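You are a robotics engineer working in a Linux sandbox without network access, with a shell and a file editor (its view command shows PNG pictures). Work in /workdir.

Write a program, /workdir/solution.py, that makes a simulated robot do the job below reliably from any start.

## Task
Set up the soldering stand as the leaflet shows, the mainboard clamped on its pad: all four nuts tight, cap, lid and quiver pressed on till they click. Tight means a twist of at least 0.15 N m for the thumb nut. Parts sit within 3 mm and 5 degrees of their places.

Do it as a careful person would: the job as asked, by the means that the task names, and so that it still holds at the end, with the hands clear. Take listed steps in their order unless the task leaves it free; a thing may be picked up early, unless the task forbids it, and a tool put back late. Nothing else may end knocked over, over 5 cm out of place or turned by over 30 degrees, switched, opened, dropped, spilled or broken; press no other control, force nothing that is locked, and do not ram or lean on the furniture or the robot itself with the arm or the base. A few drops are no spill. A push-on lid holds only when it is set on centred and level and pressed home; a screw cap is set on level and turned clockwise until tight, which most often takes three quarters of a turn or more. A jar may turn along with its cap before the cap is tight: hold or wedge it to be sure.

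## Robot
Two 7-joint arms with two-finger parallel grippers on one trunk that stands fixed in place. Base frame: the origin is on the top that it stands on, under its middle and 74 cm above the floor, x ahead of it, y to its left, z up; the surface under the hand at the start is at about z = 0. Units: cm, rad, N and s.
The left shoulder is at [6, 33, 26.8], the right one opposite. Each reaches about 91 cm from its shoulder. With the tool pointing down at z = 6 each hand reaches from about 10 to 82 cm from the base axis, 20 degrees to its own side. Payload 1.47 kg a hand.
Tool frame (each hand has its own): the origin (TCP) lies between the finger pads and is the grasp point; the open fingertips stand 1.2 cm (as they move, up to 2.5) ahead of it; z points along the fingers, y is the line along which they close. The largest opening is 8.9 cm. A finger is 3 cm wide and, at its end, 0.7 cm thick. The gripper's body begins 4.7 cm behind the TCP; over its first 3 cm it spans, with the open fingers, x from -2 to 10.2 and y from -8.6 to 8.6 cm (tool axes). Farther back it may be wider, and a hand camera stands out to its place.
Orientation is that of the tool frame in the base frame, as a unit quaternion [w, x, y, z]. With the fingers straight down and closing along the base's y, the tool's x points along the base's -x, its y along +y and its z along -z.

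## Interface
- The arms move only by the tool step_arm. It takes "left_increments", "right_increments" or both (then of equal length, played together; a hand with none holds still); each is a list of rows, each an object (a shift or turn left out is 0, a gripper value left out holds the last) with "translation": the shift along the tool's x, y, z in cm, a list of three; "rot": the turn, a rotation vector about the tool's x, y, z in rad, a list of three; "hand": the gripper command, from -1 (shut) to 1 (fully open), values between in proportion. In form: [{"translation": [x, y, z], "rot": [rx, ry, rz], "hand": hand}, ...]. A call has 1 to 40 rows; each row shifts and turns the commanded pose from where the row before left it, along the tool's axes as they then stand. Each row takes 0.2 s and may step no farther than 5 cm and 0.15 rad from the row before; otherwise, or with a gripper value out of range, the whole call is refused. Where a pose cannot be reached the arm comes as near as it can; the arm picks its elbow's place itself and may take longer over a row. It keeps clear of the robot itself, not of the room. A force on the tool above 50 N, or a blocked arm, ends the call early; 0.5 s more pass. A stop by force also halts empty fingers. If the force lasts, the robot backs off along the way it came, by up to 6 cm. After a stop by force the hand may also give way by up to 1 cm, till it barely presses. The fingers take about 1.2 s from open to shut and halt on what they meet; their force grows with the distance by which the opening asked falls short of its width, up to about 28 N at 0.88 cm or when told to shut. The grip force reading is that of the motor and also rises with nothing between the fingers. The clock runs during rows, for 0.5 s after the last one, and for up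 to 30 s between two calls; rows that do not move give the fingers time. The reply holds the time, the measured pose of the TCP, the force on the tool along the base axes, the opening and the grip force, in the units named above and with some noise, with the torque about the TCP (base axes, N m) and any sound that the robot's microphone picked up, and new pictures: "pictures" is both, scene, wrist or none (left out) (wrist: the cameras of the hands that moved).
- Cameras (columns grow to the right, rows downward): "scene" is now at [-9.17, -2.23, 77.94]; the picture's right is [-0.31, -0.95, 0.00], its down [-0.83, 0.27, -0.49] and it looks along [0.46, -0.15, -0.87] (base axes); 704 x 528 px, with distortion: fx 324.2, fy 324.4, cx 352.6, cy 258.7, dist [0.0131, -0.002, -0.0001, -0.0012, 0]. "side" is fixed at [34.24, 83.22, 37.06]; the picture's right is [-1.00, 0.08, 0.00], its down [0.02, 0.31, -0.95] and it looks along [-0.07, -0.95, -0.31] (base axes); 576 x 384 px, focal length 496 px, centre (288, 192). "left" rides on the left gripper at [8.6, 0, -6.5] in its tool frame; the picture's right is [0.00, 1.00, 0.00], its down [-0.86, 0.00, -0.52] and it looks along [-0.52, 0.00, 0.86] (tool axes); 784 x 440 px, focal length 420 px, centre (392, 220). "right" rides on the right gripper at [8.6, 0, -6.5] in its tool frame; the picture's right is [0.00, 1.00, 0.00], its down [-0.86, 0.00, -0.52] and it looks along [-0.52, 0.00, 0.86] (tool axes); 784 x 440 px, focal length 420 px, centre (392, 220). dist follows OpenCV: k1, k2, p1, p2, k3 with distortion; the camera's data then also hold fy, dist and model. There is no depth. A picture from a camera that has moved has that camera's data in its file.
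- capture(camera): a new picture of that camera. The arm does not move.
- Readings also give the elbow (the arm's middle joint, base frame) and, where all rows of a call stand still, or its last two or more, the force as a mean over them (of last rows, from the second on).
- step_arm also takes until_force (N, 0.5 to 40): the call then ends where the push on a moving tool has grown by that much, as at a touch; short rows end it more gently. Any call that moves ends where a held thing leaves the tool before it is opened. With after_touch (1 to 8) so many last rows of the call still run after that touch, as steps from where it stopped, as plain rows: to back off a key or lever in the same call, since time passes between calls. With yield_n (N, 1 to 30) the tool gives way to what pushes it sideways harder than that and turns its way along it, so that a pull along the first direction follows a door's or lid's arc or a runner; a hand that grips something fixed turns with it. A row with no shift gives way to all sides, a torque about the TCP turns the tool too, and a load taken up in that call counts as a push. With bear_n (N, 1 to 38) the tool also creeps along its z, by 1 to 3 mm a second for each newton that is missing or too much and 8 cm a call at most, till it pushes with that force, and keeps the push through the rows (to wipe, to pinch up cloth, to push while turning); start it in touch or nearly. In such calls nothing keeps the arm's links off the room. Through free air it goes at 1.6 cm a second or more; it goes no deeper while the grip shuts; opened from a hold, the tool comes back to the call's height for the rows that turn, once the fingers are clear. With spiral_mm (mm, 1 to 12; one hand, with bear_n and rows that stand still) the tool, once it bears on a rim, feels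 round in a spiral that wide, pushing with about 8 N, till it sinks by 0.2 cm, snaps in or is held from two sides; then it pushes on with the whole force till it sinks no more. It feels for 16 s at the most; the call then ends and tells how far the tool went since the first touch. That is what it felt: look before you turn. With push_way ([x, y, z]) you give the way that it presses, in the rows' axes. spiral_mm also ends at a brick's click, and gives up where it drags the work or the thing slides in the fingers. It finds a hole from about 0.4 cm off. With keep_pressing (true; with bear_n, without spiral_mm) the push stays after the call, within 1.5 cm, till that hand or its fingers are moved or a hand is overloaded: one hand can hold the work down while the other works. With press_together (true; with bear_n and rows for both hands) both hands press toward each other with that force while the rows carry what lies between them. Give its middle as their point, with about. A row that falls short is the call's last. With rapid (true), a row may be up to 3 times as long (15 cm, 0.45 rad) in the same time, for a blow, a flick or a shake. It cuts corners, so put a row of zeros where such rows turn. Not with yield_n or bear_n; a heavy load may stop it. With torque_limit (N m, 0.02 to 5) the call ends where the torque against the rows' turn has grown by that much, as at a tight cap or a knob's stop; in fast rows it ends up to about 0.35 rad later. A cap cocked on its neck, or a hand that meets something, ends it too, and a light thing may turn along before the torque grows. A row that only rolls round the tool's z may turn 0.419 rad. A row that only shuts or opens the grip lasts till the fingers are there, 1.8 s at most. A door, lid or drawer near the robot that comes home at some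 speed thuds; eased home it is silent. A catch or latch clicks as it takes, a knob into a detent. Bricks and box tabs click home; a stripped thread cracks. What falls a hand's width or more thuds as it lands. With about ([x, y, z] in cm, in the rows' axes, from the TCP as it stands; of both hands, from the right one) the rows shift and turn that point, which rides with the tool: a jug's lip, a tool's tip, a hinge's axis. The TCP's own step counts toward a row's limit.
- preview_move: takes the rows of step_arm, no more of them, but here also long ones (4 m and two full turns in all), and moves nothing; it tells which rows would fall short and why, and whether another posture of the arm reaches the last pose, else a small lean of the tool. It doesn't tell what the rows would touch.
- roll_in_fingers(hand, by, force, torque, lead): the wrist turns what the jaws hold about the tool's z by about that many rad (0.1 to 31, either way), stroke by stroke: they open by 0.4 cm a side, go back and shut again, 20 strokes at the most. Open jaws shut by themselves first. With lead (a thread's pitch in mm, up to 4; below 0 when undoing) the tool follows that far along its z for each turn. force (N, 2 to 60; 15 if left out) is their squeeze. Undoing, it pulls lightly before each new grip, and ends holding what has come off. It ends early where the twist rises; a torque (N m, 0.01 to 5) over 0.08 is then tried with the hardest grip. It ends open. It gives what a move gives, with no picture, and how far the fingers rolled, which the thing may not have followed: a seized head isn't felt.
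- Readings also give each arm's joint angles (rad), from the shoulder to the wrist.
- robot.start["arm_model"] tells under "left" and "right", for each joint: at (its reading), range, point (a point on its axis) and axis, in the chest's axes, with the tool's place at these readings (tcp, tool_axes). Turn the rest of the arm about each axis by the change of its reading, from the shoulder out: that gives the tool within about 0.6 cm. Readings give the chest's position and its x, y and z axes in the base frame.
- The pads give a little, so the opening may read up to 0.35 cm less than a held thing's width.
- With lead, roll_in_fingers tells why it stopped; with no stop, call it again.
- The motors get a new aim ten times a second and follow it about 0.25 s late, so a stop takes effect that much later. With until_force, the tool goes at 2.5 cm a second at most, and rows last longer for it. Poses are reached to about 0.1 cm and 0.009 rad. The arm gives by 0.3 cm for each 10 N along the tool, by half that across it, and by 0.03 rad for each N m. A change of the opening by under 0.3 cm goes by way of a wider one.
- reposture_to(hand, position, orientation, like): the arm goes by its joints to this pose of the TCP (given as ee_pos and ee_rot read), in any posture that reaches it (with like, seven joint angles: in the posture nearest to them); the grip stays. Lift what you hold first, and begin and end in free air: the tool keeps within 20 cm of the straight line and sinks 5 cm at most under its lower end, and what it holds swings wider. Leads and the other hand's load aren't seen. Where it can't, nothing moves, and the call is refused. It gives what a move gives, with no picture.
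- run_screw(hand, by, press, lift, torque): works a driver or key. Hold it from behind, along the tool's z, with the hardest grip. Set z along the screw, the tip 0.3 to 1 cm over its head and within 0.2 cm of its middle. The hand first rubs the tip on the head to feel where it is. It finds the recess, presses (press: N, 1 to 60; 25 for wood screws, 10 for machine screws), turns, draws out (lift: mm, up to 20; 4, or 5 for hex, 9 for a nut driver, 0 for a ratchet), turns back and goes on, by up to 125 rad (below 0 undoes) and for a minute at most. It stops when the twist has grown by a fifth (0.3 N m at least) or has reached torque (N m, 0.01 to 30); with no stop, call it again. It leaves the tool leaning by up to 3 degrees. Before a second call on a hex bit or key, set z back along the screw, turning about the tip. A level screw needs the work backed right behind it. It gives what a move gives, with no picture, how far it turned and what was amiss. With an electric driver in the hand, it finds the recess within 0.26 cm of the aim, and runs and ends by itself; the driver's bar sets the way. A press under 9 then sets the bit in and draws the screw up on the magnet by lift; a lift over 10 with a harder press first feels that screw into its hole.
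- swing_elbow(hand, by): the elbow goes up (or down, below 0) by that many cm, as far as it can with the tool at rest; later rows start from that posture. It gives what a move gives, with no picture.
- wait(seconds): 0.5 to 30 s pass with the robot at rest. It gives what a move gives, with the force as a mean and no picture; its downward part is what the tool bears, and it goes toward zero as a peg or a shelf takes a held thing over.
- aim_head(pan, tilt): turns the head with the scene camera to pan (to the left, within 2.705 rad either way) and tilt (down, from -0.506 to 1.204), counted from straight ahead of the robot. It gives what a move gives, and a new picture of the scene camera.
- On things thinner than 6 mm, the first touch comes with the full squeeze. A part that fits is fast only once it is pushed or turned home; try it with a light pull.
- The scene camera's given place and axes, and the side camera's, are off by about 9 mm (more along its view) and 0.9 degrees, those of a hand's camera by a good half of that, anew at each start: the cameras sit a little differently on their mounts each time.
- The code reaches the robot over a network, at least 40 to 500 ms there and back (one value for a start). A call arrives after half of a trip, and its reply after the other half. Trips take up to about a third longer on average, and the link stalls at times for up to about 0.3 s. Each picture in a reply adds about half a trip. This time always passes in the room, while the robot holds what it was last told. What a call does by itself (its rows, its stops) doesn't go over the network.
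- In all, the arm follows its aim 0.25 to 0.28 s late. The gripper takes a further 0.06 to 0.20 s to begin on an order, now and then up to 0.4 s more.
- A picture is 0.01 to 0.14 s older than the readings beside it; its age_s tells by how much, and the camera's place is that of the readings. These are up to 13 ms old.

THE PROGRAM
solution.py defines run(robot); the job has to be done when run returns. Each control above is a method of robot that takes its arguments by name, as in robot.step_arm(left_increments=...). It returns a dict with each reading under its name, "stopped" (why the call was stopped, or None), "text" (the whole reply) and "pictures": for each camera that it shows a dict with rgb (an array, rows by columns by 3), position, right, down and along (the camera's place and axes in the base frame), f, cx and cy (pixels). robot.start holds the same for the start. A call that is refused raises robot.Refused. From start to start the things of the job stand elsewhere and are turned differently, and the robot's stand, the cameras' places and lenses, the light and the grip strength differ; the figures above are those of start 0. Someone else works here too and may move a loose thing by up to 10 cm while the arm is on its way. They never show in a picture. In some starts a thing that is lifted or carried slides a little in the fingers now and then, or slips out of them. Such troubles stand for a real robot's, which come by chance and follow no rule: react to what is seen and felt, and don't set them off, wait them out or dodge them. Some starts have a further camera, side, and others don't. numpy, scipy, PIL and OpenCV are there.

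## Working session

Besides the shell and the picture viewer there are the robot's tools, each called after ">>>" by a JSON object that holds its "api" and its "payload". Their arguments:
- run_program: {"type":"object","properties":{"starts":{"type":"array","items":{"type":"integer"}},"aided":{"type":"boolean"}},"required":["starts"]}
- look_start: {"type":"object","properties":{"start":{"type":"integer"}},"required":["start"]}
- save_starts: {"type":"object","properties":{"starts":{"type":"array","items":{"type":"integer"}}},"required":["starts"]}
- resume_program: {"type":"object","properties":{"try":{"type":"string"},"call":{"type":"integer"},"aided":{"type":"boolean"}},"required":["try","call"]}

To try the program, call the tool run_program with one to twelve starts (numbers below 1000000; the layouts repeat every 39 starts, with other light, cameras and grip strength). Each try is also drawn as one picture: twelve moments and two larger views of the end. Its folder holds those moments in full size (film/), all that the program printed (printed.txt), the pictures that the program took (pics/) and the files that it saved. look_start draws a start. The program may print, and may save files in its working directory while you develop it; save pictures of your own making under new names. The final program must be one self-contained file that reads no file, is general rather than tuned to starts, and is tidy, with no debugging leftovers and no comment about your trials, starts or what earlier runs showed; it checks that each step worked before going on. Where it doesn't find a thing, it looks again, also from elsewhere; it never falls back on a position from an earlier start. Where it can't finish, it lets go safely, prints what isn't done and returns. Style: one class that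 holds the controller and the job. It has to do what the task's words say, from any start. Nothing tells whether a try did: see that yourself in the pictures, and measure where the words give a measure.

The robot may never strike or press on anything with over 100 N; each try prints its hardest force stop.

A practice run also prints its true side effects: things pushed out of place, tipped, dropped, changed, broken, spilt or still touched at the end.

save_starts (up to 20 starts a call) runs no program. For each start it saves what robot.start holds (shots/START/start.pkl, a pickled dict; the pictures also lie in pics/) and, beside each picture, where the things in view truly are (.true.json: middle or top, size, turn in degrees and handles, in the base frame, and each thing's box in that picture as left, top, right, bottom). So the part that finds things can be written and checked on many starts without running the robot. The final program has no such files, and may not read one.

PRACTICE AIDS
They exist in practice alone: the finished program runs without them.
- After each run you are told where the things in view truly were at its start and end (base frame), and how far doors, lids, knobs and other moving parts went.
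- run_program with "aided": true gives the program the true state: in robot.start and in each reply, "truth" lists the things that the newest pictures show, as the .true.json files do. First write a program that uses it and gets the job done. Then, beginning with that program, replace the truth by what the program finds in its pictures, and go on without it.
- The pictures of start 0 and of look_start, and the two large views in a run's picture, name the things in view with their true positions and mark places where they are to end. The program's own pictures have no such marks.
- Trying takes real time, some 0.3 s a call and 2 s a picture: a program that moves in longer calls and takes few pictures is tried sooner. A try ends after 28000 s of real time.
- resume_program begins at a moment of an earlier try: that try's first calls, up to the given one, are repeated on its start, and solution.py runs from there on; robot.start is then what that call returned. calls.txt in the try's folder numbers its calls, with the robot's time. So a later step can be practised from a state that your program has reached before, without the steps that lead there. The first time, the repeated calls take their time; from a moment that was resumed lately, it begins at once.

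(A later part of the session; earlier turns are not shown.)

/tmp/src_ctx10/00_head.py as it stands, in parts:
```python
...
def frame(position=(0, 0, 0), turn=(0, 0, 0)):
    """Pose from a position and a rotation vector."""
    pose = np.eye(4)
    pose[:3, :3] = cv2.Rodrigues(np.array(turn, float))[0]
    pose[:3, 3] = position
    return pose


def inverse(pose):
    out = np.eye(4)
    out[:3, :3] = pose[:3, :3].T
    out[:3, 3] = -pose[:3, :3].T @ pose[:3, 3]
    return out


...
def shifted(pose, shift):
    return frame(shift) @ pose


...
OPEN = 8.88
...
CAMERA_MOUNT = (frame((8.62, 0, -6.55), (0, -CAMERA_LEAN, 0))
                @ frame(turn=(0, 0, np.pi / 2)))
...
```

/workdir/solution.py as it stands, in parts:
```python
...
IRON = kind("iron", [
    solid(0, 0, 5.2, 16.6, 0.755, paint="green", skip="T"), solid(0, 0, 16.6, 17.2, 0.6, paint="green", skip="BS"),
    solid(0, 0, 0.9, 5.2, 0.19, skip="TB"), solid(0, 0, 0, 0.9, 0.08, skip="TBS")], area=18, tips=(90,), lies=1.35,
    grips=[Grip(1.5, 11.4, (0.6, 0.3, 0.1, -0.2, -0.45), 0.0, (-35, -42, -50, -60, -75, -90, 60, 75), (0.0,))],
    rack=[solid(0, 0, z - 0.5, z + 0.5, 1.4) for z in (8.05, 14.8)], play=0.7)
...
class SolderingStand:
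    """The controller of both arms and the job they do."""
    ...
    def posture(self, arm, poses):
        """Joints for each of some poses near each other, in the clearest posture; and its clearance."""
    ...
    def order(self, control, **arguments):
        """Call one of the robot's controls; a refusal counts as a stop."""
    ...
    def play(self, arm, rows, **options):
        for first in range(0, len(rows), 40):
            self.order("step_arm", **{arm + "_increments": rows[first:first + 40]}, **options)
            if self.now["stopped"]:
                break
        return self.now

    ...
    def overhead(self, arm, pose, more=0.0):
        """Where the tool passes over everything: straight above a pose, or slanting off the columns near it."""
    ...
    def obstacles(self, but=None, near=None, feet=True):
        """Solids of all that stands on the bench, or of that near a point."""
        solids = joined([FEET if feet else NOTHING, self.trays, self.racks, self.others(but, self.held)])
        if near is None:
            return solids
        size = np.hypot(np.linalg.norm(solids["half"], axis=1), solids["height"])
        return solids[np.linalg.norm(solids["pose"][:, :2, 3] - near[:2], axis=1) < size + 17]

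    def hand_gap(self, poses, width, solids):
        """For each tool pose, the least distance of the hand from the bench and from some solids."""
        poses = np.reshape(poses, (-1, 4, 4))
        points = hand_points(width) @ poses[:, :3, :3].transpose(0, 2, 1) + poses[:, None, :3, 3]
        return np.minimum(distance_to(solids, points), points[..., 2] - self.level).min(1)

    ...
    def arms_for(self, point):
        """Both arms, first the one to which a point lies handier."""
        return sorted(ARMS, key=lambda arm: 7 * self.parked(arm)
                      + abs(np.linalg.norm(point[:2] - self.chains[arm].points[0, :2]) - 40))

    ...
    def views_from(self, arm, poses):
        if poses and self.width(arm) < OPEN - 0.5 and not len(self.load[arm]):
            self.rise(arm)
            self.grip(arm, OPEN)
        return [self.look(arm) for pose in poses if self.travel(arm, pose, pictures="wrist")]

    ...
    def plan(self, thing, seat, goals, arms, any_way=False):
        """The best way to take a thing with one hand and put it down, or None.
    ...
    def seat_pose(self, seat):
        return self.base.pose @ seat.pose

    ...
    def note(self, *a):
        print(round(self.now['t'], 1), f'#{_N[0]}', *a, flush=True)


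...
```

```bash
cd /workdir; cat mk.sh build.sh; cat src/00_head.py | sed -n 1,75p; cat src/40_survey.py
```

```text
#!/bin/bash
# mk.sh tail [state.pkl] [python line] : dev build, maybe with an embedded state
cd /workdir; cat src/90_dev.py $1 > /tmp/tail.py
if [ -n "$2" ]; then python3 -c "
import sys,zlib,base64,pickle
b=open('$2','rb').read();print('STATE=',base64.b64encode(zlib.compress(b)),file=open('/tmp/tail.py','a'));print('resume at call',pickle.loads(b)['call'])"; fi
echo "$3" >> /tmp/tail.py; ./build.sh /tmp/tail.py; python3 -c "import solution"
#!/bin/bash
# build.sh [tail file] : solution.py from src/
cd /workdir; cat src/[0-8]*.py ${1:-src/90_dev.py} > solution.py
"""Set up the soldering stand as its leaflet shows.

The head camera measures the room; the hand cameras find the parts by colour
and fit solid models to their edges.  Lengths are cm, angles rad, forces N, and
poses are 4 x 4 matrices in the robot's base frame unless said otherwise.
"""
from collections import namedtuple
from itertools import product
from types import SimpleNamespace

import cv2
import numpy as np
from scipy import ndimage
from scipy.spatial.transform import Rotation

ARMS = ("left", "right")
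UP = np.array([0.0, 0.0, 1.0])


def frame(position=(0, 0, 0), turn=(0, 0, 0)):
    """Pose from a position and a rotation vector."""
    pose = np.eye(4)
    pose[:3, :3] = cv2.Rodrigues(np.array(turn, float))[0]
    pose[:3, 3] = position
    return pose


def inverse(pose):
    out = np.eye(4)
    out[:3, :3] = pose[:3, :3].T
    out[:3, 3] = -pose[:3, :3].T @ pose[:3, 3]
    return out


def carry(pose, points):
    return np.asarray(points, float) @ pose[:3, :3].T + pose[:3, 3]


def shifted(pose, shift):
    return frame(shift) @ pose


def turn_of(pose):
    return Rotation.from_matrix(pose[:3, :3]).as_rotvec()


def unit(vector):
    return vector / (np.linalg.norm(vector, axis=-1, keepdims=True) + 1e-12)


def wrap(angle):
    return (angle + np.pi) % (2 * np.pi) - np.pi


def tilt_of(pose):
    return np.arccos(np.clip(pose[2, 2], -1, 1))


def yaw_of(pose):
    return np.arctan2(pose[1, 0] - pose[0, 1], pose[0, 0] + pose[1, 1])


def laid_flat(pose, height):
    return frame((*pose[:2, 3], height), UP * yaw_of(pose))


def spins(count):
    """So many even turns about z."""
    return np.array([frame(turn=2 * np.pi * k / count * UP) for k in range(count)])


def hand_down(position, yaw, lean=0.0):
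    """Tool pose with the fingers down; a positive lean lifts the camera's side."""
    return frame(position, (0, 0, yaw)) @ frame(turn=(0, np.pi + lean, 0))


    # ------------------------------------------------------------ looking round

    def obstacles(self, but=None, near=None, feet=True):
        """Solids of all that stands on the bench, or of that near a point."""
        solids = joined([FEET if feet else NOTHING, self.trays, self.racks, self.others(but, self.held)])
        if near is None:
            return solids
        size = np.hypot(np.linalg.norm(solids["half"], axis=1), solids["height"])
        return solids[np.linalg.norm(solids["pose"][:, :2, 3] - near[:2], axis=1) < size + 17]

    def hand_gap(self, poses, width, solids):
        """For each tool pose, the least distance of the hand from the bench and from some solids."""
        poses = np.reshape(poses, (-1, 4, 4))
        points = hand_points(width) @ poses[:, :3, :3].transpose(0, 2, 1) + poses[:, None, :3, 3]
        return np.minimum(distance_to(solids, points), points[..., 2] - self.level).min(1)

    def setbacks(self, arm, poses):
        """For each tool pose, how often one much like it has not worked out."""
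        counts = np.zeros(len(poses))
        for pose in (pose for whose, pose in self.shunned if whose == arm):
            alike = np.linalg.norm(poses[:, :3, :3] - pose[:3, :3], axis=(1, 2)) < 0.6
            counts += (np.linalg.norm(poses[:, :3, 3] - pose[:3, 3], axis=1) < 3.0) * np.where(alike, 1.0, 0.3)
        return counts

    def arms_for(self, point):
        """Both arms, first the one to which a point lies handier."""
        return sorted(ARMS, key=lambda arm: 7 * self.parked(arm)
                      + abs(np.linalg.norm(point[:2] - self.chains[arm].points[0, :2]) - 40))

    @staticmethod
    def aimed(point, yaw, lean, distance):
        """The tool pose whose camera looks at a point from a distance."""
        pose = hand_down((0, 0, 0), yaw, lean)
        return shifted(pose, point - carry(pose @ CAMERA_MOUNT, (0, -0.06 * distance, distance)))

    def vantages(self, arm, point, distance, count, apart, leans=(0.0, 0.5, 0.9, -0.25), but=None):
        """Some poses that the arm can take to see a point from ways well apart."""
        outward = np.arctan2(*(point - self.chains[arm].points[0])[1::-1])
        solids, chosen = self.obstacles(but, point), []
        for lean, more in [(lean, more) for more in (0, 6, 14) for lean in leans]:
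            for turn in (1.9, 4.4, 3.14, 0.9, 5.4, 2.5, 3.8, 1.4, 4.9, 0.4, 5.9):
                pose = self.aimed(point, outward + turn + np.pi, lean, distance + more)
                eye = (pose @ CAMERA_MOUNT)[:3, 3]
                if (all(apart(pose @ CAMERA_MOUNT, other @ CAMERA_MOUNT) for other in chosen)
                        and self.setbacks(arm, pose[None])[0] < 0.9
                        and self.on_bench(point + UP, eye) and ray_hits(solids, eye, point[None] + UP - eye).min(initial=9) > 0.9
                        and self.hand_gap([pose, self.overhead(arm, pose)], OPEN, self.obstacles(near=point)).min() > 2.0
                        and self.posture(arm, [self.overhead(arm, pose), pose])[1] > 0.8):
                    chosen.append(pose)
                    if len(chosen) == count:
                        return chosen
        return chosen

    def views_from(self, arm, poses):
        if poses and self.width(arm) < OPEN - 0.5 and not len(self.load[arm]):
            self.rise(arm)
            self.grip(arm, OPEN)
        return [self.look(arm) for pose in poses if self.travel(arm, pose, pictures="wrist")]

    def views_on(self, point, but=None, distance=21.0):
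        """Two close views of a point, or as many as can be had."""
        def apart(one, other):
            return one[:3, 2] @ other[:3, 2] < 0.82

        views = []
        for arm in self.arms_for(point):
            poses = self.vantages(arm, point, distance, 2, apart, but=but)
            views += self.views_from(arm, poses[:2 - len(views)])
            if len(views) == 2:
                break
        return views

    def sweep(self, aside=0.0):
        """Pictures straight down from high up, along the whole workplace."""
        views = []
        for y in self.room.right + np.linspace(18, BENCH_WIDTH - 4, 7):
            point = np.array([self.room.back - 41 + aside, y, 0.0])
            for arm in self.arms_for(point) if abs(y) > 15 else [ARMS[int(y < 0)], ARMS[int(y >= 0)]]:
                got = self.views_from(arm, [self.aimed(point, np.pi / 2, CAMERA_LEAN, 46.0)])
                views += got
                if got:
                    break
        return views

    def map_mat(self, views):
        """Let the hand cameras' view of the mat, and so of the room, replace the head's."""
        seen, mat = np.zeros((2, *self.mat.shape), bool)
        for view in views:
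            shows = self.visible(view, FLOOR.reshape(-1, 3)).reshape(mat.shape)
            seen |= shows
            mat |= shows & (self.likeness(self.sample(view.colours, self.pixels(view, FLOOR)), "mat") > 0.5)
        self.mat = np.where(seen, ndimage.binary_opening(mat, np.ones((3, 3))), self.mat)
        self.room = self.room_from(self.mat)

    def calibrate(self, arm):
        """Find how a hand's camera sits on its mount, from pictures of the base taken at many angles."""
        def apart(one, other):
            return np.linalg.norm(turn_of(one @ inverse(other))) > 0.85

        middle = self.middle(self.base)
        poses = self.vantages(arm, middle, 23.0, 4, apart, leans=(0.0, 0.3))
        poses += self.vantages(arm, middle, 25.0, 6 - len(poses), apart, leans=(1.0, 0.7))
        outward = np.arctan2(*(middle - self.chains[arm].points[0])[1::-1])
        poses.sort(key=lambda pose: (np.arctan2(pose[1, 0], pose[0, 0]) - outward + np.pi) % (2 * np.pi))
        return self.solve_mount(self.views_from(arm, poses))

    def solve_mount(self, views):
        pose, loose = self.base.pose, (self.base.pose, np.eye(4), np.array([0, 0, 10, 2e4, 2e4, 0]))
        fits = [self.fit(BASE, pose, [view], reaches=(1.8, 1.4, 1.0, 0.6, 0.4, 0.2, 0.1), prior=loose) for view in views]
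        matches = [self.match(BASE, own, view, NOTHING, 0.1) for view, (own, met) in zip(views, fits) if met > 0.45]
        self.note("calibration", [round(met, 2) for _, met in fits])
        if len(matches) < 3:
            return False
        for span in (60.0, 12.0, 4.0):
            for match in matches:
                match.span = span
            pose = self.adjust(BASE, pose, matches, calibrate=True)
        for reach in (0.3, 0.15, 0.1):
            pose = self.adjust(BASE, pose, [self.match(BASE, pose, view, NOTHING, reach) for view in views], calibrate=True)
        met = self.fit(BASE, pose, views, reaches=())[1]
        self.note(views[0].arm, "mount", self.mount[views[0].arm][:3, 3].round(2), turn_of(self.mount[views[0].arm]).round(4),
                  "base", pose[:3, 3].round(3), turn_of(pose).round(4), round(met, 2))
        if met > 0.5:
            self.level = (pose[2, 3] + self.level * len(self.calibrated)) / (1 + len(self.calibrated))
            self.base.pose = laid_flat(pose, self.level)
            self.calibrated.add(views[0].arm)
        return met > 0.5

    def take_stock(self, views):
        """Find the trays and the parts in the views of a sweep."""
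        for kind in KINDS[1:]:
            hidden = self.solids_of(self.things)
            for thing in self.find(kind, views, hidden, kind.count):
                if kind in TRAYS:
                    fits = [(*self.identify(tray, views, self.middle(thing), hidden), tray) for tray in TRAYS]
                    pose, _, tray = max(fits, key=lambda fit: fit[1])
                    self.trays = joined([self.trays, placed(tray.solids, laid_flat(pose, self.level))])
                else:
                    self.things.append(thing)
                    if thing.score > SURE and carry(thing.pose, kind.hull)[:, 2].min() > kind.lies - 0.4:
                        self.racks = joined([self.racks, placed(kind.rack, thing.pose)])

    def level_under(self, point):
        """The height of the mat or the tray under a point."""
        return TRAY_TOP if distance_to(self.trays, np.r_[point[:2], self.level + TRAY_TOP / 2]) < 0 else 0.0

    def settled(self, kind, pose):
        """A fitted pose, laid flat where it is nearly so.

        A round part is turned to show its tilt about its own y or, lying flat, to face away from the nearer arm's foot.
        """
        if kind.reversible and pose[2, 2] < 0:
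            pose = pose @ kind.same[len(kind.same) // 2]
        for level in [self.level_under(pose[:3, 3])] + [kind.lies] * bool(len(kind.rack)):
            flat = laid_flat(pose, self.level + level - kind.hull[:, 2].min())
            rises = (carry(pose, kind.hull) - carry(flat, kind.hull))[:, 2]
            if np.ptp(rises) < 0.34 and abs(rises.mean()) < 0.25:
                flat = shifted(flat, (carry(pose, kind.middle) - carry(flat, kind.middle)) * [1, 1, 0])
                x, y, _ = min(flat[:3, 3] - FEET["pose"][:, :3, 3], key=np.linalg.norm)
                return flat if kind.fold else frame(flat[:3, 3], UP * np.arctan2(y, x))
        return pose if kind.fold else pose @ frame(turn=UP * np.arctan2(pose[2, 1], pose[2, 0]))

    def others(self, *things):
        return self.solids_of(other for other in self.things if all(other is not thing for thing in things))

    def dressed_base(self):
        """The base's kind, with what is seated on it hiding its paint and its edges."""
        worn = placed(self.solids_of(thing for thing in self.things if thing.seat), inverse(self.base.pose))
        worn["paint"], worn["skip"] = "", "S"
        return SimpleNamespace(**dict(vars(BASE), solids=joined([BASE.solids, worn])))

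    def forget(self, thing):
        self.things = [other for other in self.things if other is not thing]

    def relocate(self, thing, pose):
        """Note a thing's new pose; the base takes along what is seated on it."""
        for other in self.things if thing is self.base else ():
            if other.seat:
                other.pose = pose @ inverse(thing.pose) @ other.pose
        thing.pose = pose

    def locate(self, thing):
        """Look closely at where a thing should be, and round about; tells whether it was found."""
        kind, pose, hidden = self.dressed_base(), thing.pose, NOTHING
        if thing is not self.base:
            kind, hidden = thing.kind, self.solids_of(other for other in self.things if other is not thing
                                                      and (other.seen or other.score > max(SURE, thing.score)))
        for _ in range(2):
            middle = carry(pose, kind.middle)
            views = self.views_on(middle, thing, max(21.0, 2.2 * kind.size))
            pose, thing.score = self.identify(kind, views, middle, hidden, known=pose)
            self.note("locate", kind.name, pose[:3, 3].round(2), round(np.degrees(tilt_of(pose))), round(thing.score, 2))
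            if thing.score > SURE:
                self.relocate(thing, self.settled(kind, pose))
                thing.seen, own = True, self.solids_of([thing])
                self.things = [other for other in self.things if other is thing or other is self.base or other.seat
                               or (distance_to(own, carry(other.pose, other.kind.cores)) < 0).mean(1).max() < 0.2]
                return True
            nearby = self.find(kind, views, hidden, 1)
            if not nearby or nearby[0].score < SURE - 0.1:
                break
            pose = nearby[0].pose
        return False

    def check_neighbours(self, thing):
        """Look closely at what seems to be in a thing's way, and forget what is not there."""
        for other in list(self.things):
            near = np.linalg.norm(self.middle(other) - self.middle(thing)) < thing.kind.size + other.kind.size + 5
            if near and other is not thing and other is not self.base and not other.seat and not self.locate(other):
                self.forget(other)

    def find_base(self):
        """Look for the base where it was, or else all over the workplace."""
        if self.locate(self.base):
            return True
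        for aside in SWEEPS:
            for found in self.find(self.dressed_base(), self.sweep(aside), NOTHING, 1):
                self.relocate(self.base, found.pose)
                if self.locate(self.base):
                    return True
        return False

    def seek(self, seat):
        """A loose part for a seat, looked at closely; None if several sweeps show none."""
        kind, place = seat.kind, self.seat_pose(seat)[:3, 3]
        for aside in (None, *SWEEPS):
            if aside is None:
                guesses = [thing for thing in self.things if thing.kind is kind and thing.seat is None]
            else:
                sure = self.solids_of(thing for thing in self.things if thing.seat or thing.score > SURE + 0.1)
                guesses = self.find(kind, self.sweep(aside), sure, 4)
            for thing in sorted(guesses, key=lambda thing: 0.2 * thing.misses - thing.score
                                - 9 * (np.linalg.norm(thing.pose[:3, 3] - place) < kind.size + 2)):
                self.forget(thing)
                if self.locate(thing):
                    self.things.append(thing)
                    return thing
        return None
```

```bash
cd /workdir; cat > ex6.py <<'E'
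_ins=SolderingStand.insert
def _probe(self, plan):
    if plan.seat.kind is not IRON: return _ins(self, plan)
    arm,put,R=plan.arm,plan.end@plan.hold,self.seat_pose(plan.seat)[:3,:3]
    ref={}
    def go(tag,off,stride=0.1):
        pose=shifted(put,R@np.array(off,float))
        rows=self.rows(self.aim.get(arm,self.pose(arm)),pose,stride)+[{}]*4
        self.aim[arm]=pose
        self.order('step_arm',**{arm+'_increments':rows})
        F=np.array(self.now[arm+'_wrist_force']);T=np.array(self.now[arm+'_wrist_torque'])
        tip=self.pose(arm)@inverse(plan.hold)
        h=self.now.get('heard') or ''
        self.note('P',tag,np.round(off,2),'tip',((tip-plan.end)[:3,3]@R).round(2),'F',(F@R).round(1),'T',(T@R).round(3),h)
        return h
    for d in np.arange(6.1,0.8,-0.25):
        if 'pop' in go('in',(0,0,d)): break
    else:
        for way in ((1,0),(-1,0),(0,1),(0,-1)):
            for k in np.arange(0.05,0.7,0.05):
                h=go('side',(way[0]*k,way[1]*k,d))
                if 'pop' in h: break
            go('mid',(0,0,d))
    self.play(arm,[{}],pictures='both')
    return True
SolderingStand.insert=_probe
_fill=SolderingStand.fill
def _fill2(self,seat):
    if seat.kind is IRON:
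        tube=self.seat_pose(seat)
        for arm in self.arms_for(tube[:3,3]):
            done=False
            for yaw in np.radians([0,180,90,-90]):
                cam=tube@frame((0,0,5.4+13))@frame(turn=(0,0,yaw))@frame(turn=(np.pi,0,0))@frame(turn=(-.15,0,0))
                pose=cam@inverse(CAMERA_MOUNT)
                if self.hand_gap([pose],OPEN,self.obstacles(near=tube[:3,3])).min()>1.5 and self.posture(arm,[self.overhead(arm,pose),pose])[1]>.8:
                    self.tag='tube';done=bool(self.views_from(arm,[pose]));self.tag='19 iron'
                    if done:break
            if done:break
    return _fill(self,seat)
SolderingStand.fill=_fill2
E
cat ex4.py ex6.py > /tmp/ex.py; sed -n 75,127p src/00_head.py; ./mk.sh /tmp/ex.py "" "FIRST=18;NOINSPECT=1;TCAP=520"; sed -i 's/(800 if seat.fix==.screw. else 400)/(800 if seat.fix=="screw" else 300)/' solution.py
```

```text
def fingertip(width):
    """How far the fingertips stand ahead of the TCP at this opening."""
    return np.sqrt(5.5 ** 2 - (width / 2 - 0.8) ** 2) - 2.98


# ---------------------------------------------------------------- the robot

OPEN = 8.88
CAMERA_LEAN = np.arctan2(0.5167, 0.8562)
CAMERA_MOUNT = (frame((8.62, 0, -6.55), (0, -CAMERA_LEAN, 0))
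                @ frame(turn=(0, 0, np.pi / 2)))
REST = (0.0, -0.5, 0.0, 1.65, 0.0, 2.0)
# Families of postures, by the angle of the third joint.  To reach near the shoulder the
# upper arm also leans back by a given angle, and the elbow folds out to the side.
SWIVELS = [(angle, None) for angle in (0.0, 0.5, -0.5, 1.0, -1.0)]
FOLDS = [(-1.3, back) for back in (-1.0, -1.25, -1.5)]

# Balls (x, y, z, radius) that cover the links.  Those of the arm are given by
# link for the upright arm, from the shoulder; those of the hand in tool axes.
LINK_BALLS = {
    2: [(0, 0, 12, 7.5), (0, 0, 21, 7.0)],
    3: [(5.25, 0, 29.3, 9.5)],
    4: [(-1, 0, 37, 7.5), (-2.5, 0, 46, 5.5), (-2.5, 0, 55, 6.0)],
    5: [(-2.5, 0, 63.6, 7.5)],
}
HAND_BALLS = np.array([
    (0, 0, -24.3, 5.5), (0, 0, -17.3, 4.5), (0, 0, -13, 4.3), (0, 0, -8.5, 3.8),
    (0, 6.3, -6, 2.4), (0, -6.3, -6, 2.4),
    (0, 3.5, -7.5, 2.5), (0, -3.5, -7.5, 2.5), (8.6, 0, -7, 2.5), (5.5, 0, -10, 2.5),
    (0, 4.5, -2.5, 1.8), (0, -4.5, -2.5, 1.8)], float)
# Capsules (from, to, radius): the foot and shoulder of each arm, and the head's column.
COLUMNS = np.array([(6, 33, 0, 6, 33, 20, 5.3), (6, 33, 24, 6, 33, 27, 7.5),
                    (6, -33, 0, 6, -33, 20, 5.3), (6, -33, 24, 6, -33, 27, 7.5),
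                    (0, 0, 0, 0, 0, 8, 7.0), (0, 0, 10, -14, 0, 75, 3.5)])
# The robot keeps each arm so much farther from these than the balls need; likewise
# either hand from the shoulders, and one arm from the other.
SELF_MARGINS = dict(left=(2.6, -1.0, 2.6, 4.5, 0.0, 0.0), right=(2.6, 4.5, 2.6, -1.0, 0.0, 0.0))
SHOULDER_MARGINS = (0.0, 1.0, 0.0, 1.0, 0.0, 0.0)
ARM_MARGIN = 4.0
# An easel leans back by this much for each cm of its height.
EASEL_SLOPE, EASEL_HEIGHT = 0.46, 32.0

BENCH_WIDTH = 116.0
SWEEPS = (0.0, -11.0, 9.0)
HOVER = 4.5
SLANTS = np.vstack([np.zeros(3), 0.4 * spins(12)[:, :3, 0], 0.8 * spins(12)[:, :3, 0]])
CARRY_HEIGHTS = (4.4, 5.8, 7.2, 9.0)
LIKELY, SURE = 0.4, 0.56
# A model is compared with a picture on so many cells each way, and slid across it by so many.
CELLS, SLIDE = 20, 9
FLOOR = np.stack(np.meshgrid(np.arange(-8, 100, 0.5), np.arange(-110, 110, 0.5), [0.0], indexing="ij"), -1)[:, :, 0]
```

>>> {"api": "run_program", "payload": {"starts": [173,165,160,172]}}

```text
start 173: the program ran to its end; ended at 404 s after 170 calls; force stops 0; side effects: none; picture: runs/020_start173/film.png
truly, at the start (base frame, cm): soldering stand base middle [33.3, -2.0, 2.4], turned -90.0 degrees; small heat pad middle [17.6, 34.5, 1.0], turned -103.0 degrees; customer mainboard middle [19.3, 22.1, 1.5], turned -82.0 degrees; black spacer middle [48.1, 4.1, 0.5], turned 115.0 degrees; black spacer middle [21.7, -8.3, 0.5], turned -163.0 degrees; black spacer middle [47.0, 14.0, 0.5], turned -157.0 degrees; black spacer middle [19.5, 10.0, 0.5], turned -74.0 degrees; clamp bar middle [35.1, 29.2, 1.6], turned 8.0 degrees; clamp bar middle [39.6, 29.9, 1.6], turned 8.0 degrees; large solder reel middle [39.3, -21.7, 1.9], turned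 37.0 degrees; sealed rosin tin middle [26.1, -31.1, 1.4], turned 75.0 degrees; brass wool pot middle [23.6, -23.8, 1.9], turned 46.0 degrees; tip wiper middle [31.8, -20.8, 1.2], turned -122.0 degrees; cordless iron middle [36.7, -37.3, 2.1], turned -90.0 degrees; thumb nut middle [29.9, 29.6, 1.2], turned 178.0 degrees; thumb nut middle [44.5, -1.4, 0.7], turned 151.0 degrees
truly, at the end (base frame, cm): soldering stand base middle [33.3, -2.0, 2.4], turned -90.0 degrees; small heat pad middle [17.6, 34.5, 1.0], turned -103.0 degrees; customer mainboard middle [19.3, 22.1, 1.5], turned -82.0 degrees; black spacer middle [48.1, 4.1, 0.5], turned 115.0 degrees; black spacer middle [21.7, -8.3, 0.5], turned -163.0 degrees; black spacer middle [47.0, 14.0, 0.5], turned -157.0 degrees; black spacer middle [19.5, 10.0, 0.5], turned -74.0 degrees; clamp bar middle [35.1, 29.2, 1.6], turned 8.0 degrees; clamp bar middle [39.6, 29.9, 1.6], turned 8.0 degrees; large solder reel middle [39.3, -21.7, 1.9], turned 37.0 degrees; sealed rosin tin middle [26.1, -31.1, 1.4], turned 75.0 degrees; brass wool pot middle [23.6, -23.8, 1.9], turned 46.0 degrees; tip wiper middle [31.8, -20.8, 1.2], turned -122.0 degrees; cordless iron middle [25.7, -14.2, 1.8], turned -89.0 degrees; thumb nut middle [29.9, 29.6, 1.2], turned 178.0 degrees; thumb nut middle [44.5, -1.4, 0.7], turned 151.0 degrees

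start 165: the program ran to its end; ended at 477 s after 207 calls; force stops 0; side effects: st iron is still touched; picture: runs/020_start165/film.png
truly, at the start (base frame, cm): soldering stand base middle [28.3, -7.0, 2.4], turned -90.0 degrees; small heat pad middle [26.1, 29.7, 1.0], turned -112.0 degrees; customer mainboard middle [22.6, 15.7, 1.5], turned -90.0 degrees; black spacer middle [37.8, 33.8, 0.5], turned 119.0 degrees; black spacer middle [41.1, 3.4, 0.5], turned -101.0 degrees; black spacer middle [45.2, 2.8, 0.5], turned 142.0 degrees; black spacer middle [12.4, 20.6, 0.5], turned 76.0 degrees; clamp bar middle [39.2, 20.5, 1.6], turned 0.0 degrees; clamp bar middle [43.8, 20.5, 1.6], turned 0.0 degrees; large solder reel middle [41.3, -18.8, 1.4], turned 5.0 degrees; sealed rosin tin middle [52.3, -34.8, 0.9], turned -158.0 degrees; brass wool pot middle [10.6, -0.5, 1.4], turned -158.0 degrees; tip wiper middle [33.9, -31.7, 1.2], turned 161.0 degrees; cordless iron middle [31.7, -42.3, 2.1], turned -90.0 degrees; thumb nut middle [35.4, 23.9, 1.2], turned 83.0 degrees; thumb nut middle [51.9, 25.0, 0.7], turned 137.0 degrees
truly, at the end (base frame, cm): soldering stand base middle [28.3, -7.0, 2.4], turned -90.0 degrees; small heat pad middle [26.1, 29.7, 1.0], turned -112.0 degrees; customer mainboard middle [22.6, 15.7, 1.5], turned -90.0 degrees; black spacer middle [37.8, 33.8, 0.5], turned 119.0 degrees; black spacer middle [41.1, 3.4, 0.5], turned -101.0 degrees; black spacer middle [45.2, 2.8, 0.5], turned 142.0 degrees; black spacer middle [12.4, 20.6, 0.5], turned 76.0 degrees; clamp bar middle [39.2, 20.5, 1.6], turned 0.0 degrees; clamp bar middle [43.8, 20.5, 1.6], turned 0.0 degrees; large solder reel middle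 [41.3, -18.8, 1.4], turned 5.0 degrees; sealed rosin tin middle [52.3, -34.8, 0.9], turned -158.0 degrees; brass wool pot middle [10.6, -0.5, 1.4], turned -158.0 degrees; tip wiper middle [33.9, -31.7, 1.2], turned 161.0 degrees; cordless iron middle [26.4, -19.3, 16.0], turned 67.0 degrees; thumb nut middle [35.4, 23.9, 1.2], turned 83.0 degrees; thumb nut middle [51.9, 25.0, 0.7], turned 137.0 degrees

start 160: the program ran to its end; ended at 489 s after 195 calls; force stops 0; side effects: none; picture: runs/020_start160/film.png
truly, at the start (base frame, cm): soldering stand base middle [29.8, -27.3, 2.4], turned -95.0 degrees; small heat pad middle [44.3, 12.3, 0.9], turned -140.0 degrees; customer mainboard middle [22.6, -4.3, 1.5], turned -90.0 degrees; black spacer middle [17.8, -16.7, 0.5], turned 138.0 degrees; black spacer middle [43.8, -16.8, 0.5], turned -123.0 degrees; black spacer middle [42.9, -24.3, 0.5], turned -137.0 degrees; black spacer middle [44.7, -41.0, 0.5], turned -15.0 degrees; clamp bar middle [39.2, 0.5, 1.6], turned 0.0 degrees; clamp bar middle [43.8, 0.5, 1.6], turned 0.0 degrees; large solder reel middle [18.9, -50.2, 1.9], turned 165.0 degrees; sealed rosin tin middle [30.8, -49.7, 1.4], turned -171.0 degrees; brass wool pot middle [55.5, -56.0, 1.4], turned 22.0 degrees; tip wiper middle [31.0, -70.2, 0.7], turned -41.0 degrees; cordless iron middle [31.7, -62.3, 2.1], turned -90.0 degrees; thumb nut middle [31.8, 1.0, 1.2], turned -23.0 degrees; thumb nut middle [38.6, -8.1, 1.2], turned -7.0 degrees
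truly, at the end (base frame, cm): soldering stand base middle [29.8, -27.3, 2.4], turned -95.0 degrees; small heat pad middle [44.3, 12.3, 0.9], turned -140.0 degrees; customer mainboard middle [22.6, -4.3, 1.5], turned -90.0 degrees; black spacer middle [17.8, -16.7, 0.5], turned 138.0 degrees; black spacer middle [43.8, -16.8, 0.5], turned -123.0 degrees; black spacer middle [42.9, -24.3, 0.5], turned -137.0 degrees; black spacer middle [44.7, -41.0, 0.5], turned -15.0 degrees; clamp bar middle [39.2, 0.5, 1.6], turned 0.0 degrees; clamp bar middle [43.8, 0.5, 1.6], turned 0.0 degrees; large solder reel middle [18.9, -50.2, 1.9], turned 165.0 degrees; sealed rosin tin middle [30.8, -49.7, 1.4], turned -171.0 degrees; brass wool pot middle [55.5, -56.0, 1.4], turned 22.0 degrees; tip wiper middle [31.0, -70.2, 0.7], turned -41.0 degrees; cordless iron middle [12.0, -77.9, 1.4], turned -177.0 degrees; thumb nut middle [31.8, 1.0, 1.2], turned -23.0 degrees; thumb nut middle [38.6, -8.1, 1.2], turned -7.0 degrees

start 172: the program ran to its end; ended at 610 s after 279 calls; force stops 0; side effects: st iron is still touched; picture: runs/020_start172/film.png
truly, at the start (base frame, cm): soldering stand base middle [35.8, -1.6, 2.4], turned -92.0 degrees; small heat pad middle [22.0, 34.1, 0.9], turned 107.0 degrees; customer mainboard middle [27.6, 20.7, 1.5], turned -90.0 degrees; black spacer middle [43.4, 43.8, 0.5], turned 87.0 degrees; black spacer middle [39.5, 43.7, 0.5], turned 137.0 degrees; black spacer middle [45.7, 39.8, 0.5], turned -18.0 degrees; black spacer middle [16.6, 13.2, 0.5], turned 66.0 degrees; clamp bar middle [44.2, 25.5, 1.6], turned 0.0 degrees; clamp bar middle [48.8, 25.5, 1.6], turned 0.0 degrees; large solder reel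 middle [48.5, 0.6, 1.4], turned 167.0 degrees; sealed rosin tin middle [52.8, -33.4, 1.1], turned -174.0 degrees; brass wool pot middle [21.9, -26.2, 1.7], turned -94.0 degrees; tip wiper middle [35.3, -49.7, 0.7], turned -65.0 degrees; cordless iron middle [36.7, -37.3, 2.1], turned -90.0 degrees; thumb nut middle [32.6, 16.2, 1.2], turned 159.0 degrees; thumb nut middle [49.0, 6.9, 0.7], turned 22.0 degrees
truly, at the end (base frame, cm): soldering stand base middle [35.8, -1.6, 2.4], turned -92.0 degrees; small heat pad middle [22.0, 34.1, 0.9], turned 107.0 degrees; customer mainboard middle [27.6, 20.7, 1.5], turned -90.0 degrees; black spacer middle [43.4, 43.8, 0.5], turned 87.0 degrees; black spacer middle [39.5, 43.7, 0.5], turned 137.0 degrees; black spacer middle [45.7, 39.8, 0.5], turned -18.0 degrees; black spacer middle [16.6, 13.2, 0.5], turned 66.0 degrees; clamp bar middle [44.2, 25.5, 1.6], turned 0.0 degrees; clamp bar middle [48.8, 25.5, 1.6], turned 0.0 degrees; large solder reel middle [48.5, 0.6, 1.4], turned 167.0 degrees; sealed rosin tin middle [52.8, -33.4, 1.1], turned -173.0 degrees; brass wool pot middle [21.9, -26.2, 1.7], turned -95.0 degrees; tip wiper middle [35.3, -49.7, 0.7], turned -65.0 degrees; cordless iron middle [27.7, -13.3, 1.8], turned -92.0 degrees; thumb nut middle [32.6, 16.2, 1.2], turned 159.0 degrees; thumb nut middle [49.0, 6.9, 0.7], turned 22.0 degrees
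```

```bash
cd /workdir; for n in 173 165; do echo "## $n"; awk '/===== 18/{f=1} f' runs/020_start$n/printed.txt | grep -v "^ *$" | cut -c1-170 | awk '/examine iron/{exit} {print}' | head -75; done
```

```text
## 173
107.7 #54 ===== 18 quiver
144.3 #55 POSTURE None q[0.45, 0.08, 0.16, 2.22, -0.02, 0.84, -1.86] LIKE[0.61, 0.07, -0.0, 2.22, 0.0, 0.84, -1.88] pos[43.4, -6.7, 14.0] other[-0.02, -0.5, 0.01, 1.65, 0
151.9 #58 locate quiver [44.23 -7.3   0.13] 0 0.77
151.9 #58 plan quiver right direct 0.22 [ 0.   -0.    4.72] lean 0 slants [0, 0] to [ 36.3 -14.2   1.1] 0 
162.6 #62 follow quiver [-0.01 -0.01 -0.  ] 0.011 0.84
171.0 #66 hold quiver [-0.1   0.    3.86] change [-0.07  0.01 -0.  ] [0.    0.    0.006] 0.61
179.3 #69 hold quiver [-0.1   0.01  3.83] change [ 0.    0.   -0.03] [0.    0.001 0.   ] 0.62
179.3 #69 follow base [-0.01  0.01 -0.  ] 0.001 0.65
183.5 #71    short [ 0.02 -0.03  0.49] [0.8, 1.3, -0.9] nd): the force on the tool changed by as muc 
185.8 #72    short [-0.03 -0.03  0.03] [0.7, -0.2, -2.2] nd): the force on the tool changed by as muc snap
189.1 #74 follow quiver [-0.02 -0.03  0.  ] 0.004 0.83
189.1 #74 ===== 19 iron
210.9 #83 locate base [33.38 -1.98  0.03] 0 0.87
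224.0 #87 locate iron [ 45.37 -37.27   2.12] 90 0.8
224.0 #87 plan iron right direct 3.28 [-11.01   0.     4.87] lean 75 slants [15, 50] to [ 36.8 -14.2   2.9] 25 
234.7 #90 follow iron [-0.02  0.01 -0.  ] -0.001 0.76
242.1 #93 hold iron [-0.54  0.03  2.11] change [-0.02  0.03 -0.  ] [ 0.    -0.002  0.   ] 0.75
252.0 #97 hold iron [-0.54  0.04  2.11] change [ 0.    0.01 -0.  ] [0.    0.001 0.002] 0.78
252.0 #97 follow base [ 0.02 -0.04 -0.01] 0.001 0.89
255.6 #98 P in [0.  0.  6.1] tip [ 0.1  -0.1   6.24] F [-0.  -0.1 -1.2] T [-0.     0.036  0.005] 
257.9 #99 P in [0.   0.   5.85] tip [ 0.09 -0.19  5.97] F [-0.3 -0.5  0.1] T [-0.02   0.031 -0.004] 
260.2 #100 P in [0.  0.  5.6] tip [ 0.02 -0.1   5.77] F [-0.   0.3 -0.7] T [ 0.04  -0.005  0.036] 
262.5 #101 P in [0.   0.   5.35] tip [ 0.07 -0.12  5.44] F [ 0.2 -0.8  0. ] T [-0.02   0.031  0.019] 
264.8 #102 P in [0.  0.  5.1] tip [ 0.02 -0.04  5.29] F [ 0.  -0.3 -0.3] T [ 0.01  -0.031 -0.019] 
267.0 #103 P in [0.   0.   4.85] tip [ 0.06 -0.07  5.04] F [ 0.2 -0.1 -0.4] T [0.03  0.013 0.005] 
269.3 #104 P in [0.  0.  4.6] tip [ 0.11 -0.09  4.72] F [-0.3  0.4  0.7] T [0.01  0.022 0.001] 
271.6 #105 P in [0.   0.   4.35] tip [0.13 0.   4.51] F [ 0.1  0.2 -0.5] T [-0.01   0.005 -0.013] 
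273.8 #106 P in [0.  0.  4.1] tip [ 0.05 -0.01  4.2 ] F [-0.7 -0.3 -0.9] T [0.03  0.049 0.01 ] 
276.1 #107 P in [0.   0.   3.85] tip [0.08 0.02 3.95] F [-0.8  0.  -0.7] T [-0.     0.103  0.007] 
278.4 #108 P in [0.  0.  3.6] tip [ 0.06 -0.01  3.71] F [-1.3  0.1 -0.3] T [-0.01   0.153 -0.049] 
280.6 #109 P in [0.   0.   3.35] tip [ 0.05 -0.05  3.47] F [ 0.5  0.6 -0.1] T [-0.     0.022  0.001] 
282.9 #110 P in [0.  0.  3.1] tip [ 0.06 -0.07  3.19] F [-0.2 -0.8 -0.5] T [-0.     0.005 -0.013] 
285.2 #111 P in [0.   0.   2.85] tip [ 0.02 -0.01  3.01] F [ 0.4 -0.8  0.7] T [-0.03   0.036 -0.017] 
287.6 #112 P in [0.  0.  2.6] tip [0.06 0.04 2.77] F [ 0.8 -0.3 -0.6] T [ 0.01   0.001 -0.022] 
289.9 #113 P in [0.   0.   2.35] tip [0.07 0.   2.45] F [-0.7 -0.7 -0.3] T [-0.01  0.09 -0.02] 
292.2 #114 P in [0.  0.  2.1] tip [0.07 0.01 2.2 ] F [-0.7 -0.4 -1.4] T [-0.     0.059 -0.039] 
294.5 #115 P in [0.   0.   1.85] tip [0.07 0.02 1.97] F [ 0.2 -0.4 -0.4] T [0.01  0.067 0.002] 
296.8 #116 P in [0.  0.  1.6] tip [0.03 0.1  1.77] F [ 0.2 -0.4  0.1] T [ 0.01   0.023 -0.022] 
299.0 #117 P in [0.   0.   1.35] tip [0.05 0.04 1.48] F [-0.6 -0.9 -0.5] T [-0.08   0.094 -0.011] 
301.3 #118 P in [0.  0.  1.1] tip [ 0.06 -0.02  1.28] F [-0.4 -1.  -0.9] T [-0.01   0.005 -0.013] 
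303.6 #119 P in [0.   0.   0.85] tip [0.02 0.05 1.01] F [-0.8  0.   0.3] T [ 0.03  -0.004 -0.009] 
305.6 #120 P side [0.05 0.   0.85] tip [0.08 0.03 1.  ] F [-0.4 -0.1 -0.7] T [0.02  0.045 0.001] 
307.4 #121 P side [0.1  0.   0.85] tip [0.08 0.03 1.  ] F [-0.5  0.4 -1.1] T [ 0.03   0.085 -0.007] 
309.3 #122 ODD step_arm go<_probe<bring_in<attempt<f None heard: pop
309.3 #122 P side [0.15 0.   0.85] tip [0.23 0.05 1.06] F [ 0.6 -1.  -0.7] T [-0.03   0.014 -0.04 ] pop
311.4 #123 P mid [0.   0.   0.85] tip [ 0.1  -0.03  1.04] F [ 0.7 -0.5 -0.9] T [-0.     0.001 -0.022] 
313.3 #124 P side [-0.05  0.    0.85] tip [0.03 0.02 1.02] F [ 0.1  0.3 -1.1] T [0.02  0.017 0.036] 
315.1 #125 P side [-0.1   0.    0.85] tip [0.03 0.02 1.02] F [-0.3 -0.3 -0.5] T [-0.01   0.017  0.014] 
317.0 #126 P side [-0.15  0.    0.85] tip [ 0.01 -0.03  0.92] F [-0.8 -0.4 -0.6] T [-0.02  -0.009  0.004] 
319.0 #127 P side [-0.2   0.    0.85] tip [-0.07  0.06  0.97] F [ 0.2  0.1 -0.5] T [ 0.02  -0.014  0.017] 
320.9 #128 P side [-0.25  0.    0.85] tip [-0.13 -0.04  1.01] F [ 0.4  0.  -0.9] T [0.03  0.013 0.005] 
322.8 #129 P side [-0.3   0.    0.85] tip [-0.13 -0.04  1.01] F [-0.8 -0.  -0.3] T [-0.04   0.021  0.045] 
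324.6 #130 P side [-0.35  0.    0.85] tip [-0.2  -0.02  0.99] F [0.8 0.3 0.2] T [0.    0.004 0.009] 
326.5 #131 P side [-0.4   0.    0.85] tip [-0.3   0.02  0.97] F [ 0.1  0.  -0.1] T [ 0.01  -0.041  0.03 ] 
328.4 #132 P side [-0.45  0.    0.85] tip [-0.3   0.02  0.97] F [-0.1  0.8 -0.7] T [ 0.01  -0.008 -0.018] 
330.3 #133 P side [-0.5   0.    0.85] tip [-0.45  0.03  1.06] F [-0.6 -0.4 -0.2] T [ 0.03   0.018 -0.008] 
332.1 #134 P side [-0.55  0.    0.85] tip [-0.5   0.04  1.03] F [0.8 0.5 0.8] T [ 0.06  -0.068  0.02 ] 
334.0 #135 P side [-0.6   0.    0.85] tip [-0.5   0.04  1.03] F [ 0.8 -0.1 -0.3] T [-0.01  -0.041  0.03 ] 
335.9 #136 P side [-0.65  0.    0.85] tip [-0.51  0.04  1.03] F [ 0.3  0.2 -0.1] T [-0.01  -0.062 -0.015] 
338.9 #137 P mid [0.   0.   0.85] tip [0.08 0.12 1.03] F [ 0.6 -0.6 -0.4] T [-0.02   0.045  0.001] 
340.8 #138 P side [0.   0.05 0.85] tip [0.08 0.12 1.03] F [ 0.2 -0.1 -0. ] T [ 0.02   0.001 -0.045] 
342.7 #139 P side [0.   0.1  0.85] tip [0.08 0.12 1.03] F [ 0.3  0.2 -0.5] T [-0.04  -0.026 -0.032] 
344.6 #140 P side [0.   0.15 0.85] tip [0.14 0.22 1.07] F [-0.3 -0.6 -0.4] T [-0.03   0.035  0.028] 
346.4 #141 P side [0.   0.2  0.85] tip [0.14 0.22 1.07] F [-0.4  1.6 -0.5] T [-0.02  -0.013 -0.005] 
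348.3 #142 P side [0.   0.25 0.85] tip [0.14 0.22 1.07] F [-0.3 -0.   0. ] T [0.03  0.048 0.033] 
350.3 #143 P side [0.   0.3  0.85] tip [0.07 0.38 1.1 ] F [ 0.2 -0.9  0.1] T [-0.02  -0.009  0.004] 
352.2 #144 P side [0.   0.35 0.85] tip [-0.01  0.4   1.06] F [-0.2 -0.3 -0.4] T [-0.02   0.045  0.001] 
354.0 #145 P side [0.   0.4  0.85] tip [-0.01  0.4   1.06] F [ 0.2 -0.6 -1. ] T [-0.06   0.026  0.01 ] 
355.9 #146 P side [0.   0.45 0.85] tip [0.03 0.49 1.1 ] F [-0.1 -0.1  0.4] T [-0.    -0.017 -0.036] 
357.8 #147 P side [0.   0.5  0.85] tip [0.02 0.49 1.1 ] F [-0.1 -1.  -1. ] T [-0.01  -0.031  0.004] 
359.7 #148 P side [0.   0.55 0.85] tip [0.04 0.5  1.07] F [ 0.  -0.7 -0. ] T [-0.09   0.077 -0.025] 
361.5 #149 P side [0.   0.6  0.85] tip [0.04 0.5  1.07] F [ 0.5 -1.  -0.1] T [-0.06   0.036  0.006] 
363.5 #150 P side [0.   0.65 0.85] tip [0.02 0.63 1.06] F [-0.7 -1.9  0.2] T [-0.27   0.031 -0.026] 
366.6 #151 P mid [0.   0.   0.85] tip [0.09 0.11 1.05] F [ 0.2 -0.3 -0.3] T [ 0.03  -0.031  0.004] 
368.4 #152 P side [ 0.   -0.05  0.85] tip [ 0.03 -0.04  1.  ] F [ 0.1 -0.4  0.2] T [-0.01   0.004  0.009] 
## 165
103.6 #51 ===== 18 quiver
144.3 #56 locate quiver [ 24.04 -25.07   0.63] 0 0.82
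144.3 #56 plan quiver right direct 0.85 [ 0.57 -0.    4.67] lean 10 slants [10, 10] to [ 31.3 -19.2   1.1] 0 
152.0 #59 follow quiver [-0.06  0.01 -0.  ] 0.002 0.84
159.3 #62 hold quiver [0.38 0.   3.86] change [-0.  0. -0.] [0. 0. 0.] 0.61
165.1 #65 hold quiver [0.39 0.   3.86] change [ 0.  0. -0.] [ 0.     0.001 -0.001] 0.61
165.1 #65 follow base [-0.   -0.01 -0.02] 0.0 0.67
169.1 #67    short [-0.06  0.02  0.49] [0.0, -0.3, -1.2] nd): the force on the tool changed by as muc 
171.4 #68    short [-0.04  0.    0.16] [-0.3, 0.9, 0.3] nd): the force on the tool changed by as muc 
173.1 #69    pressed 12.0 [-0.08 -0.02  0.07] [-0.8, 2.4, -1.7] nd): the force on the tool changed by as muc ['snap']
176.3 #71 follow quiver [-0.08 -0.04  0.  ] -0.011 0.82
176.3 #71 ===== 19 iron
193.8 #79 locate base [28.34 -7.03  0.09] 0 0.88
206.4 #83 locate iron [ 40.36 -42.32   2.15] 90 0.77
206.4 #83 plan iron right direct 4.41 [-11.01   0.     4.87] lean 75 slants [21, 50] to [ 31.8 -19.2   3. ] 25 
212.1 #86 follow iron [ 0.05 -0.02  0.  ] -0.003 0.77
219.1 #89 hold iron [-0.4   0.    2.04] change [-0.03  0.01 -0.  ] [ 0.    -0.003  0.001] 0.72
231.6 #93 hold iron [-0.4   0.01  2.15] change [-0.    0.01  0.11] [-0.001 -0.018 -0.003] 0.74
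231.6 #93 follow base [ 0.04 -0.05 -0.01] 0.0 0.86
235.1 #94 P in [0.  0.  6.1] tip [ 0.02 -0.03  6.15] F [ 0.5 -0.4 -0.8] T [ 0.02  -0.013 -0.005] 
237.4 #95 P in [0.   0.   5.85] tip [ 0.04 -0.05  5.86] F [ 0.6 -0.7 -0.6] T [0.03  0.026 0.032] 
239.6 #96 P in [0.  0.  5.6] tip [-0.05  0.01  5.61] F [ 0.6 -0.5  0.7] T [ 0.01  -0.017 -0.014] 
241.7 #97 P in [0.   0.   5.35] tip [ 0.06 -0.04  5.41] F [-0.4 -0.5 -0.5] T [-0.02  -0.01   0.027] 
243.9 #98 P in [0.  0.  5.1] tip [ 0.05 -0.05  5.35] F [-0.2  0.9  7.8] T [-0.06   0.053  0.019] 
246.1 #99 P in [0.   0.   4.85] tip [ 0.02 -0.05  5.36] F [ 0.6  0.9 16.1] T [-0.119 -0.158  0.018] 
248.2 #100 P in [0.  0.  4.6] tip [-0.   -0.06  5.35] F [ 1.2  0.  23.3] T [-0.229 -0.145  0.023] 
250.4 #101 P in [0.   0.   4.35] tip [-0.03 -0.19  5.33] F [ 0.9  0.6 30.9] T [-0.37  -0.105  0.016] 
252.6 #102 P in [0.  0.  4.1] tip [-0.06 -0.41  5.15] F [ 0.6 -1.3 35.1] T [-0.669 -0.173  0.015] 
254.8 #103 P in [0.   0.   3.85] tip [-0.06 -0.58  4.9 ] F [ 0.2 -2.9 36.3] T [-0.65  -0.024 -0.022] 
257.0 #104 P in [0.  0.  3.6] tip [-0.07 -0.61  4.73] F [ 1.  -2.4 34.3] T [-0.72  -0.102  0.026] 
259.2 #105 P in [0.   0.   3.35] tip [-0.08 -0.62  4.53] F [ 0.6 -2.6 35.8] T [-0.67  -0.115 -0.002] 
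261.4 #106 ODD step_arm go<_probe<bring_in<attempt<f None heard: pop
261.4 #106 P in [0.  0.  3.1] tip [0.07 0.05 3.12] F [1.2 0.3 0.1] T [-0.02   0.018 -0.008] pop
265.6 #109 follow iron [-0.02 -0.32 -0.  ] -0.012 0.41
265.6 #109 follow base [ 0.03  0.02 -0.01] 0.001 0.82
265.6 #109 follow iron [-0.03 -0.37 -0.  ] -0.013 0.4
265.6 #109 follow base [-0.  0. -0.] -0.0 0.82
```

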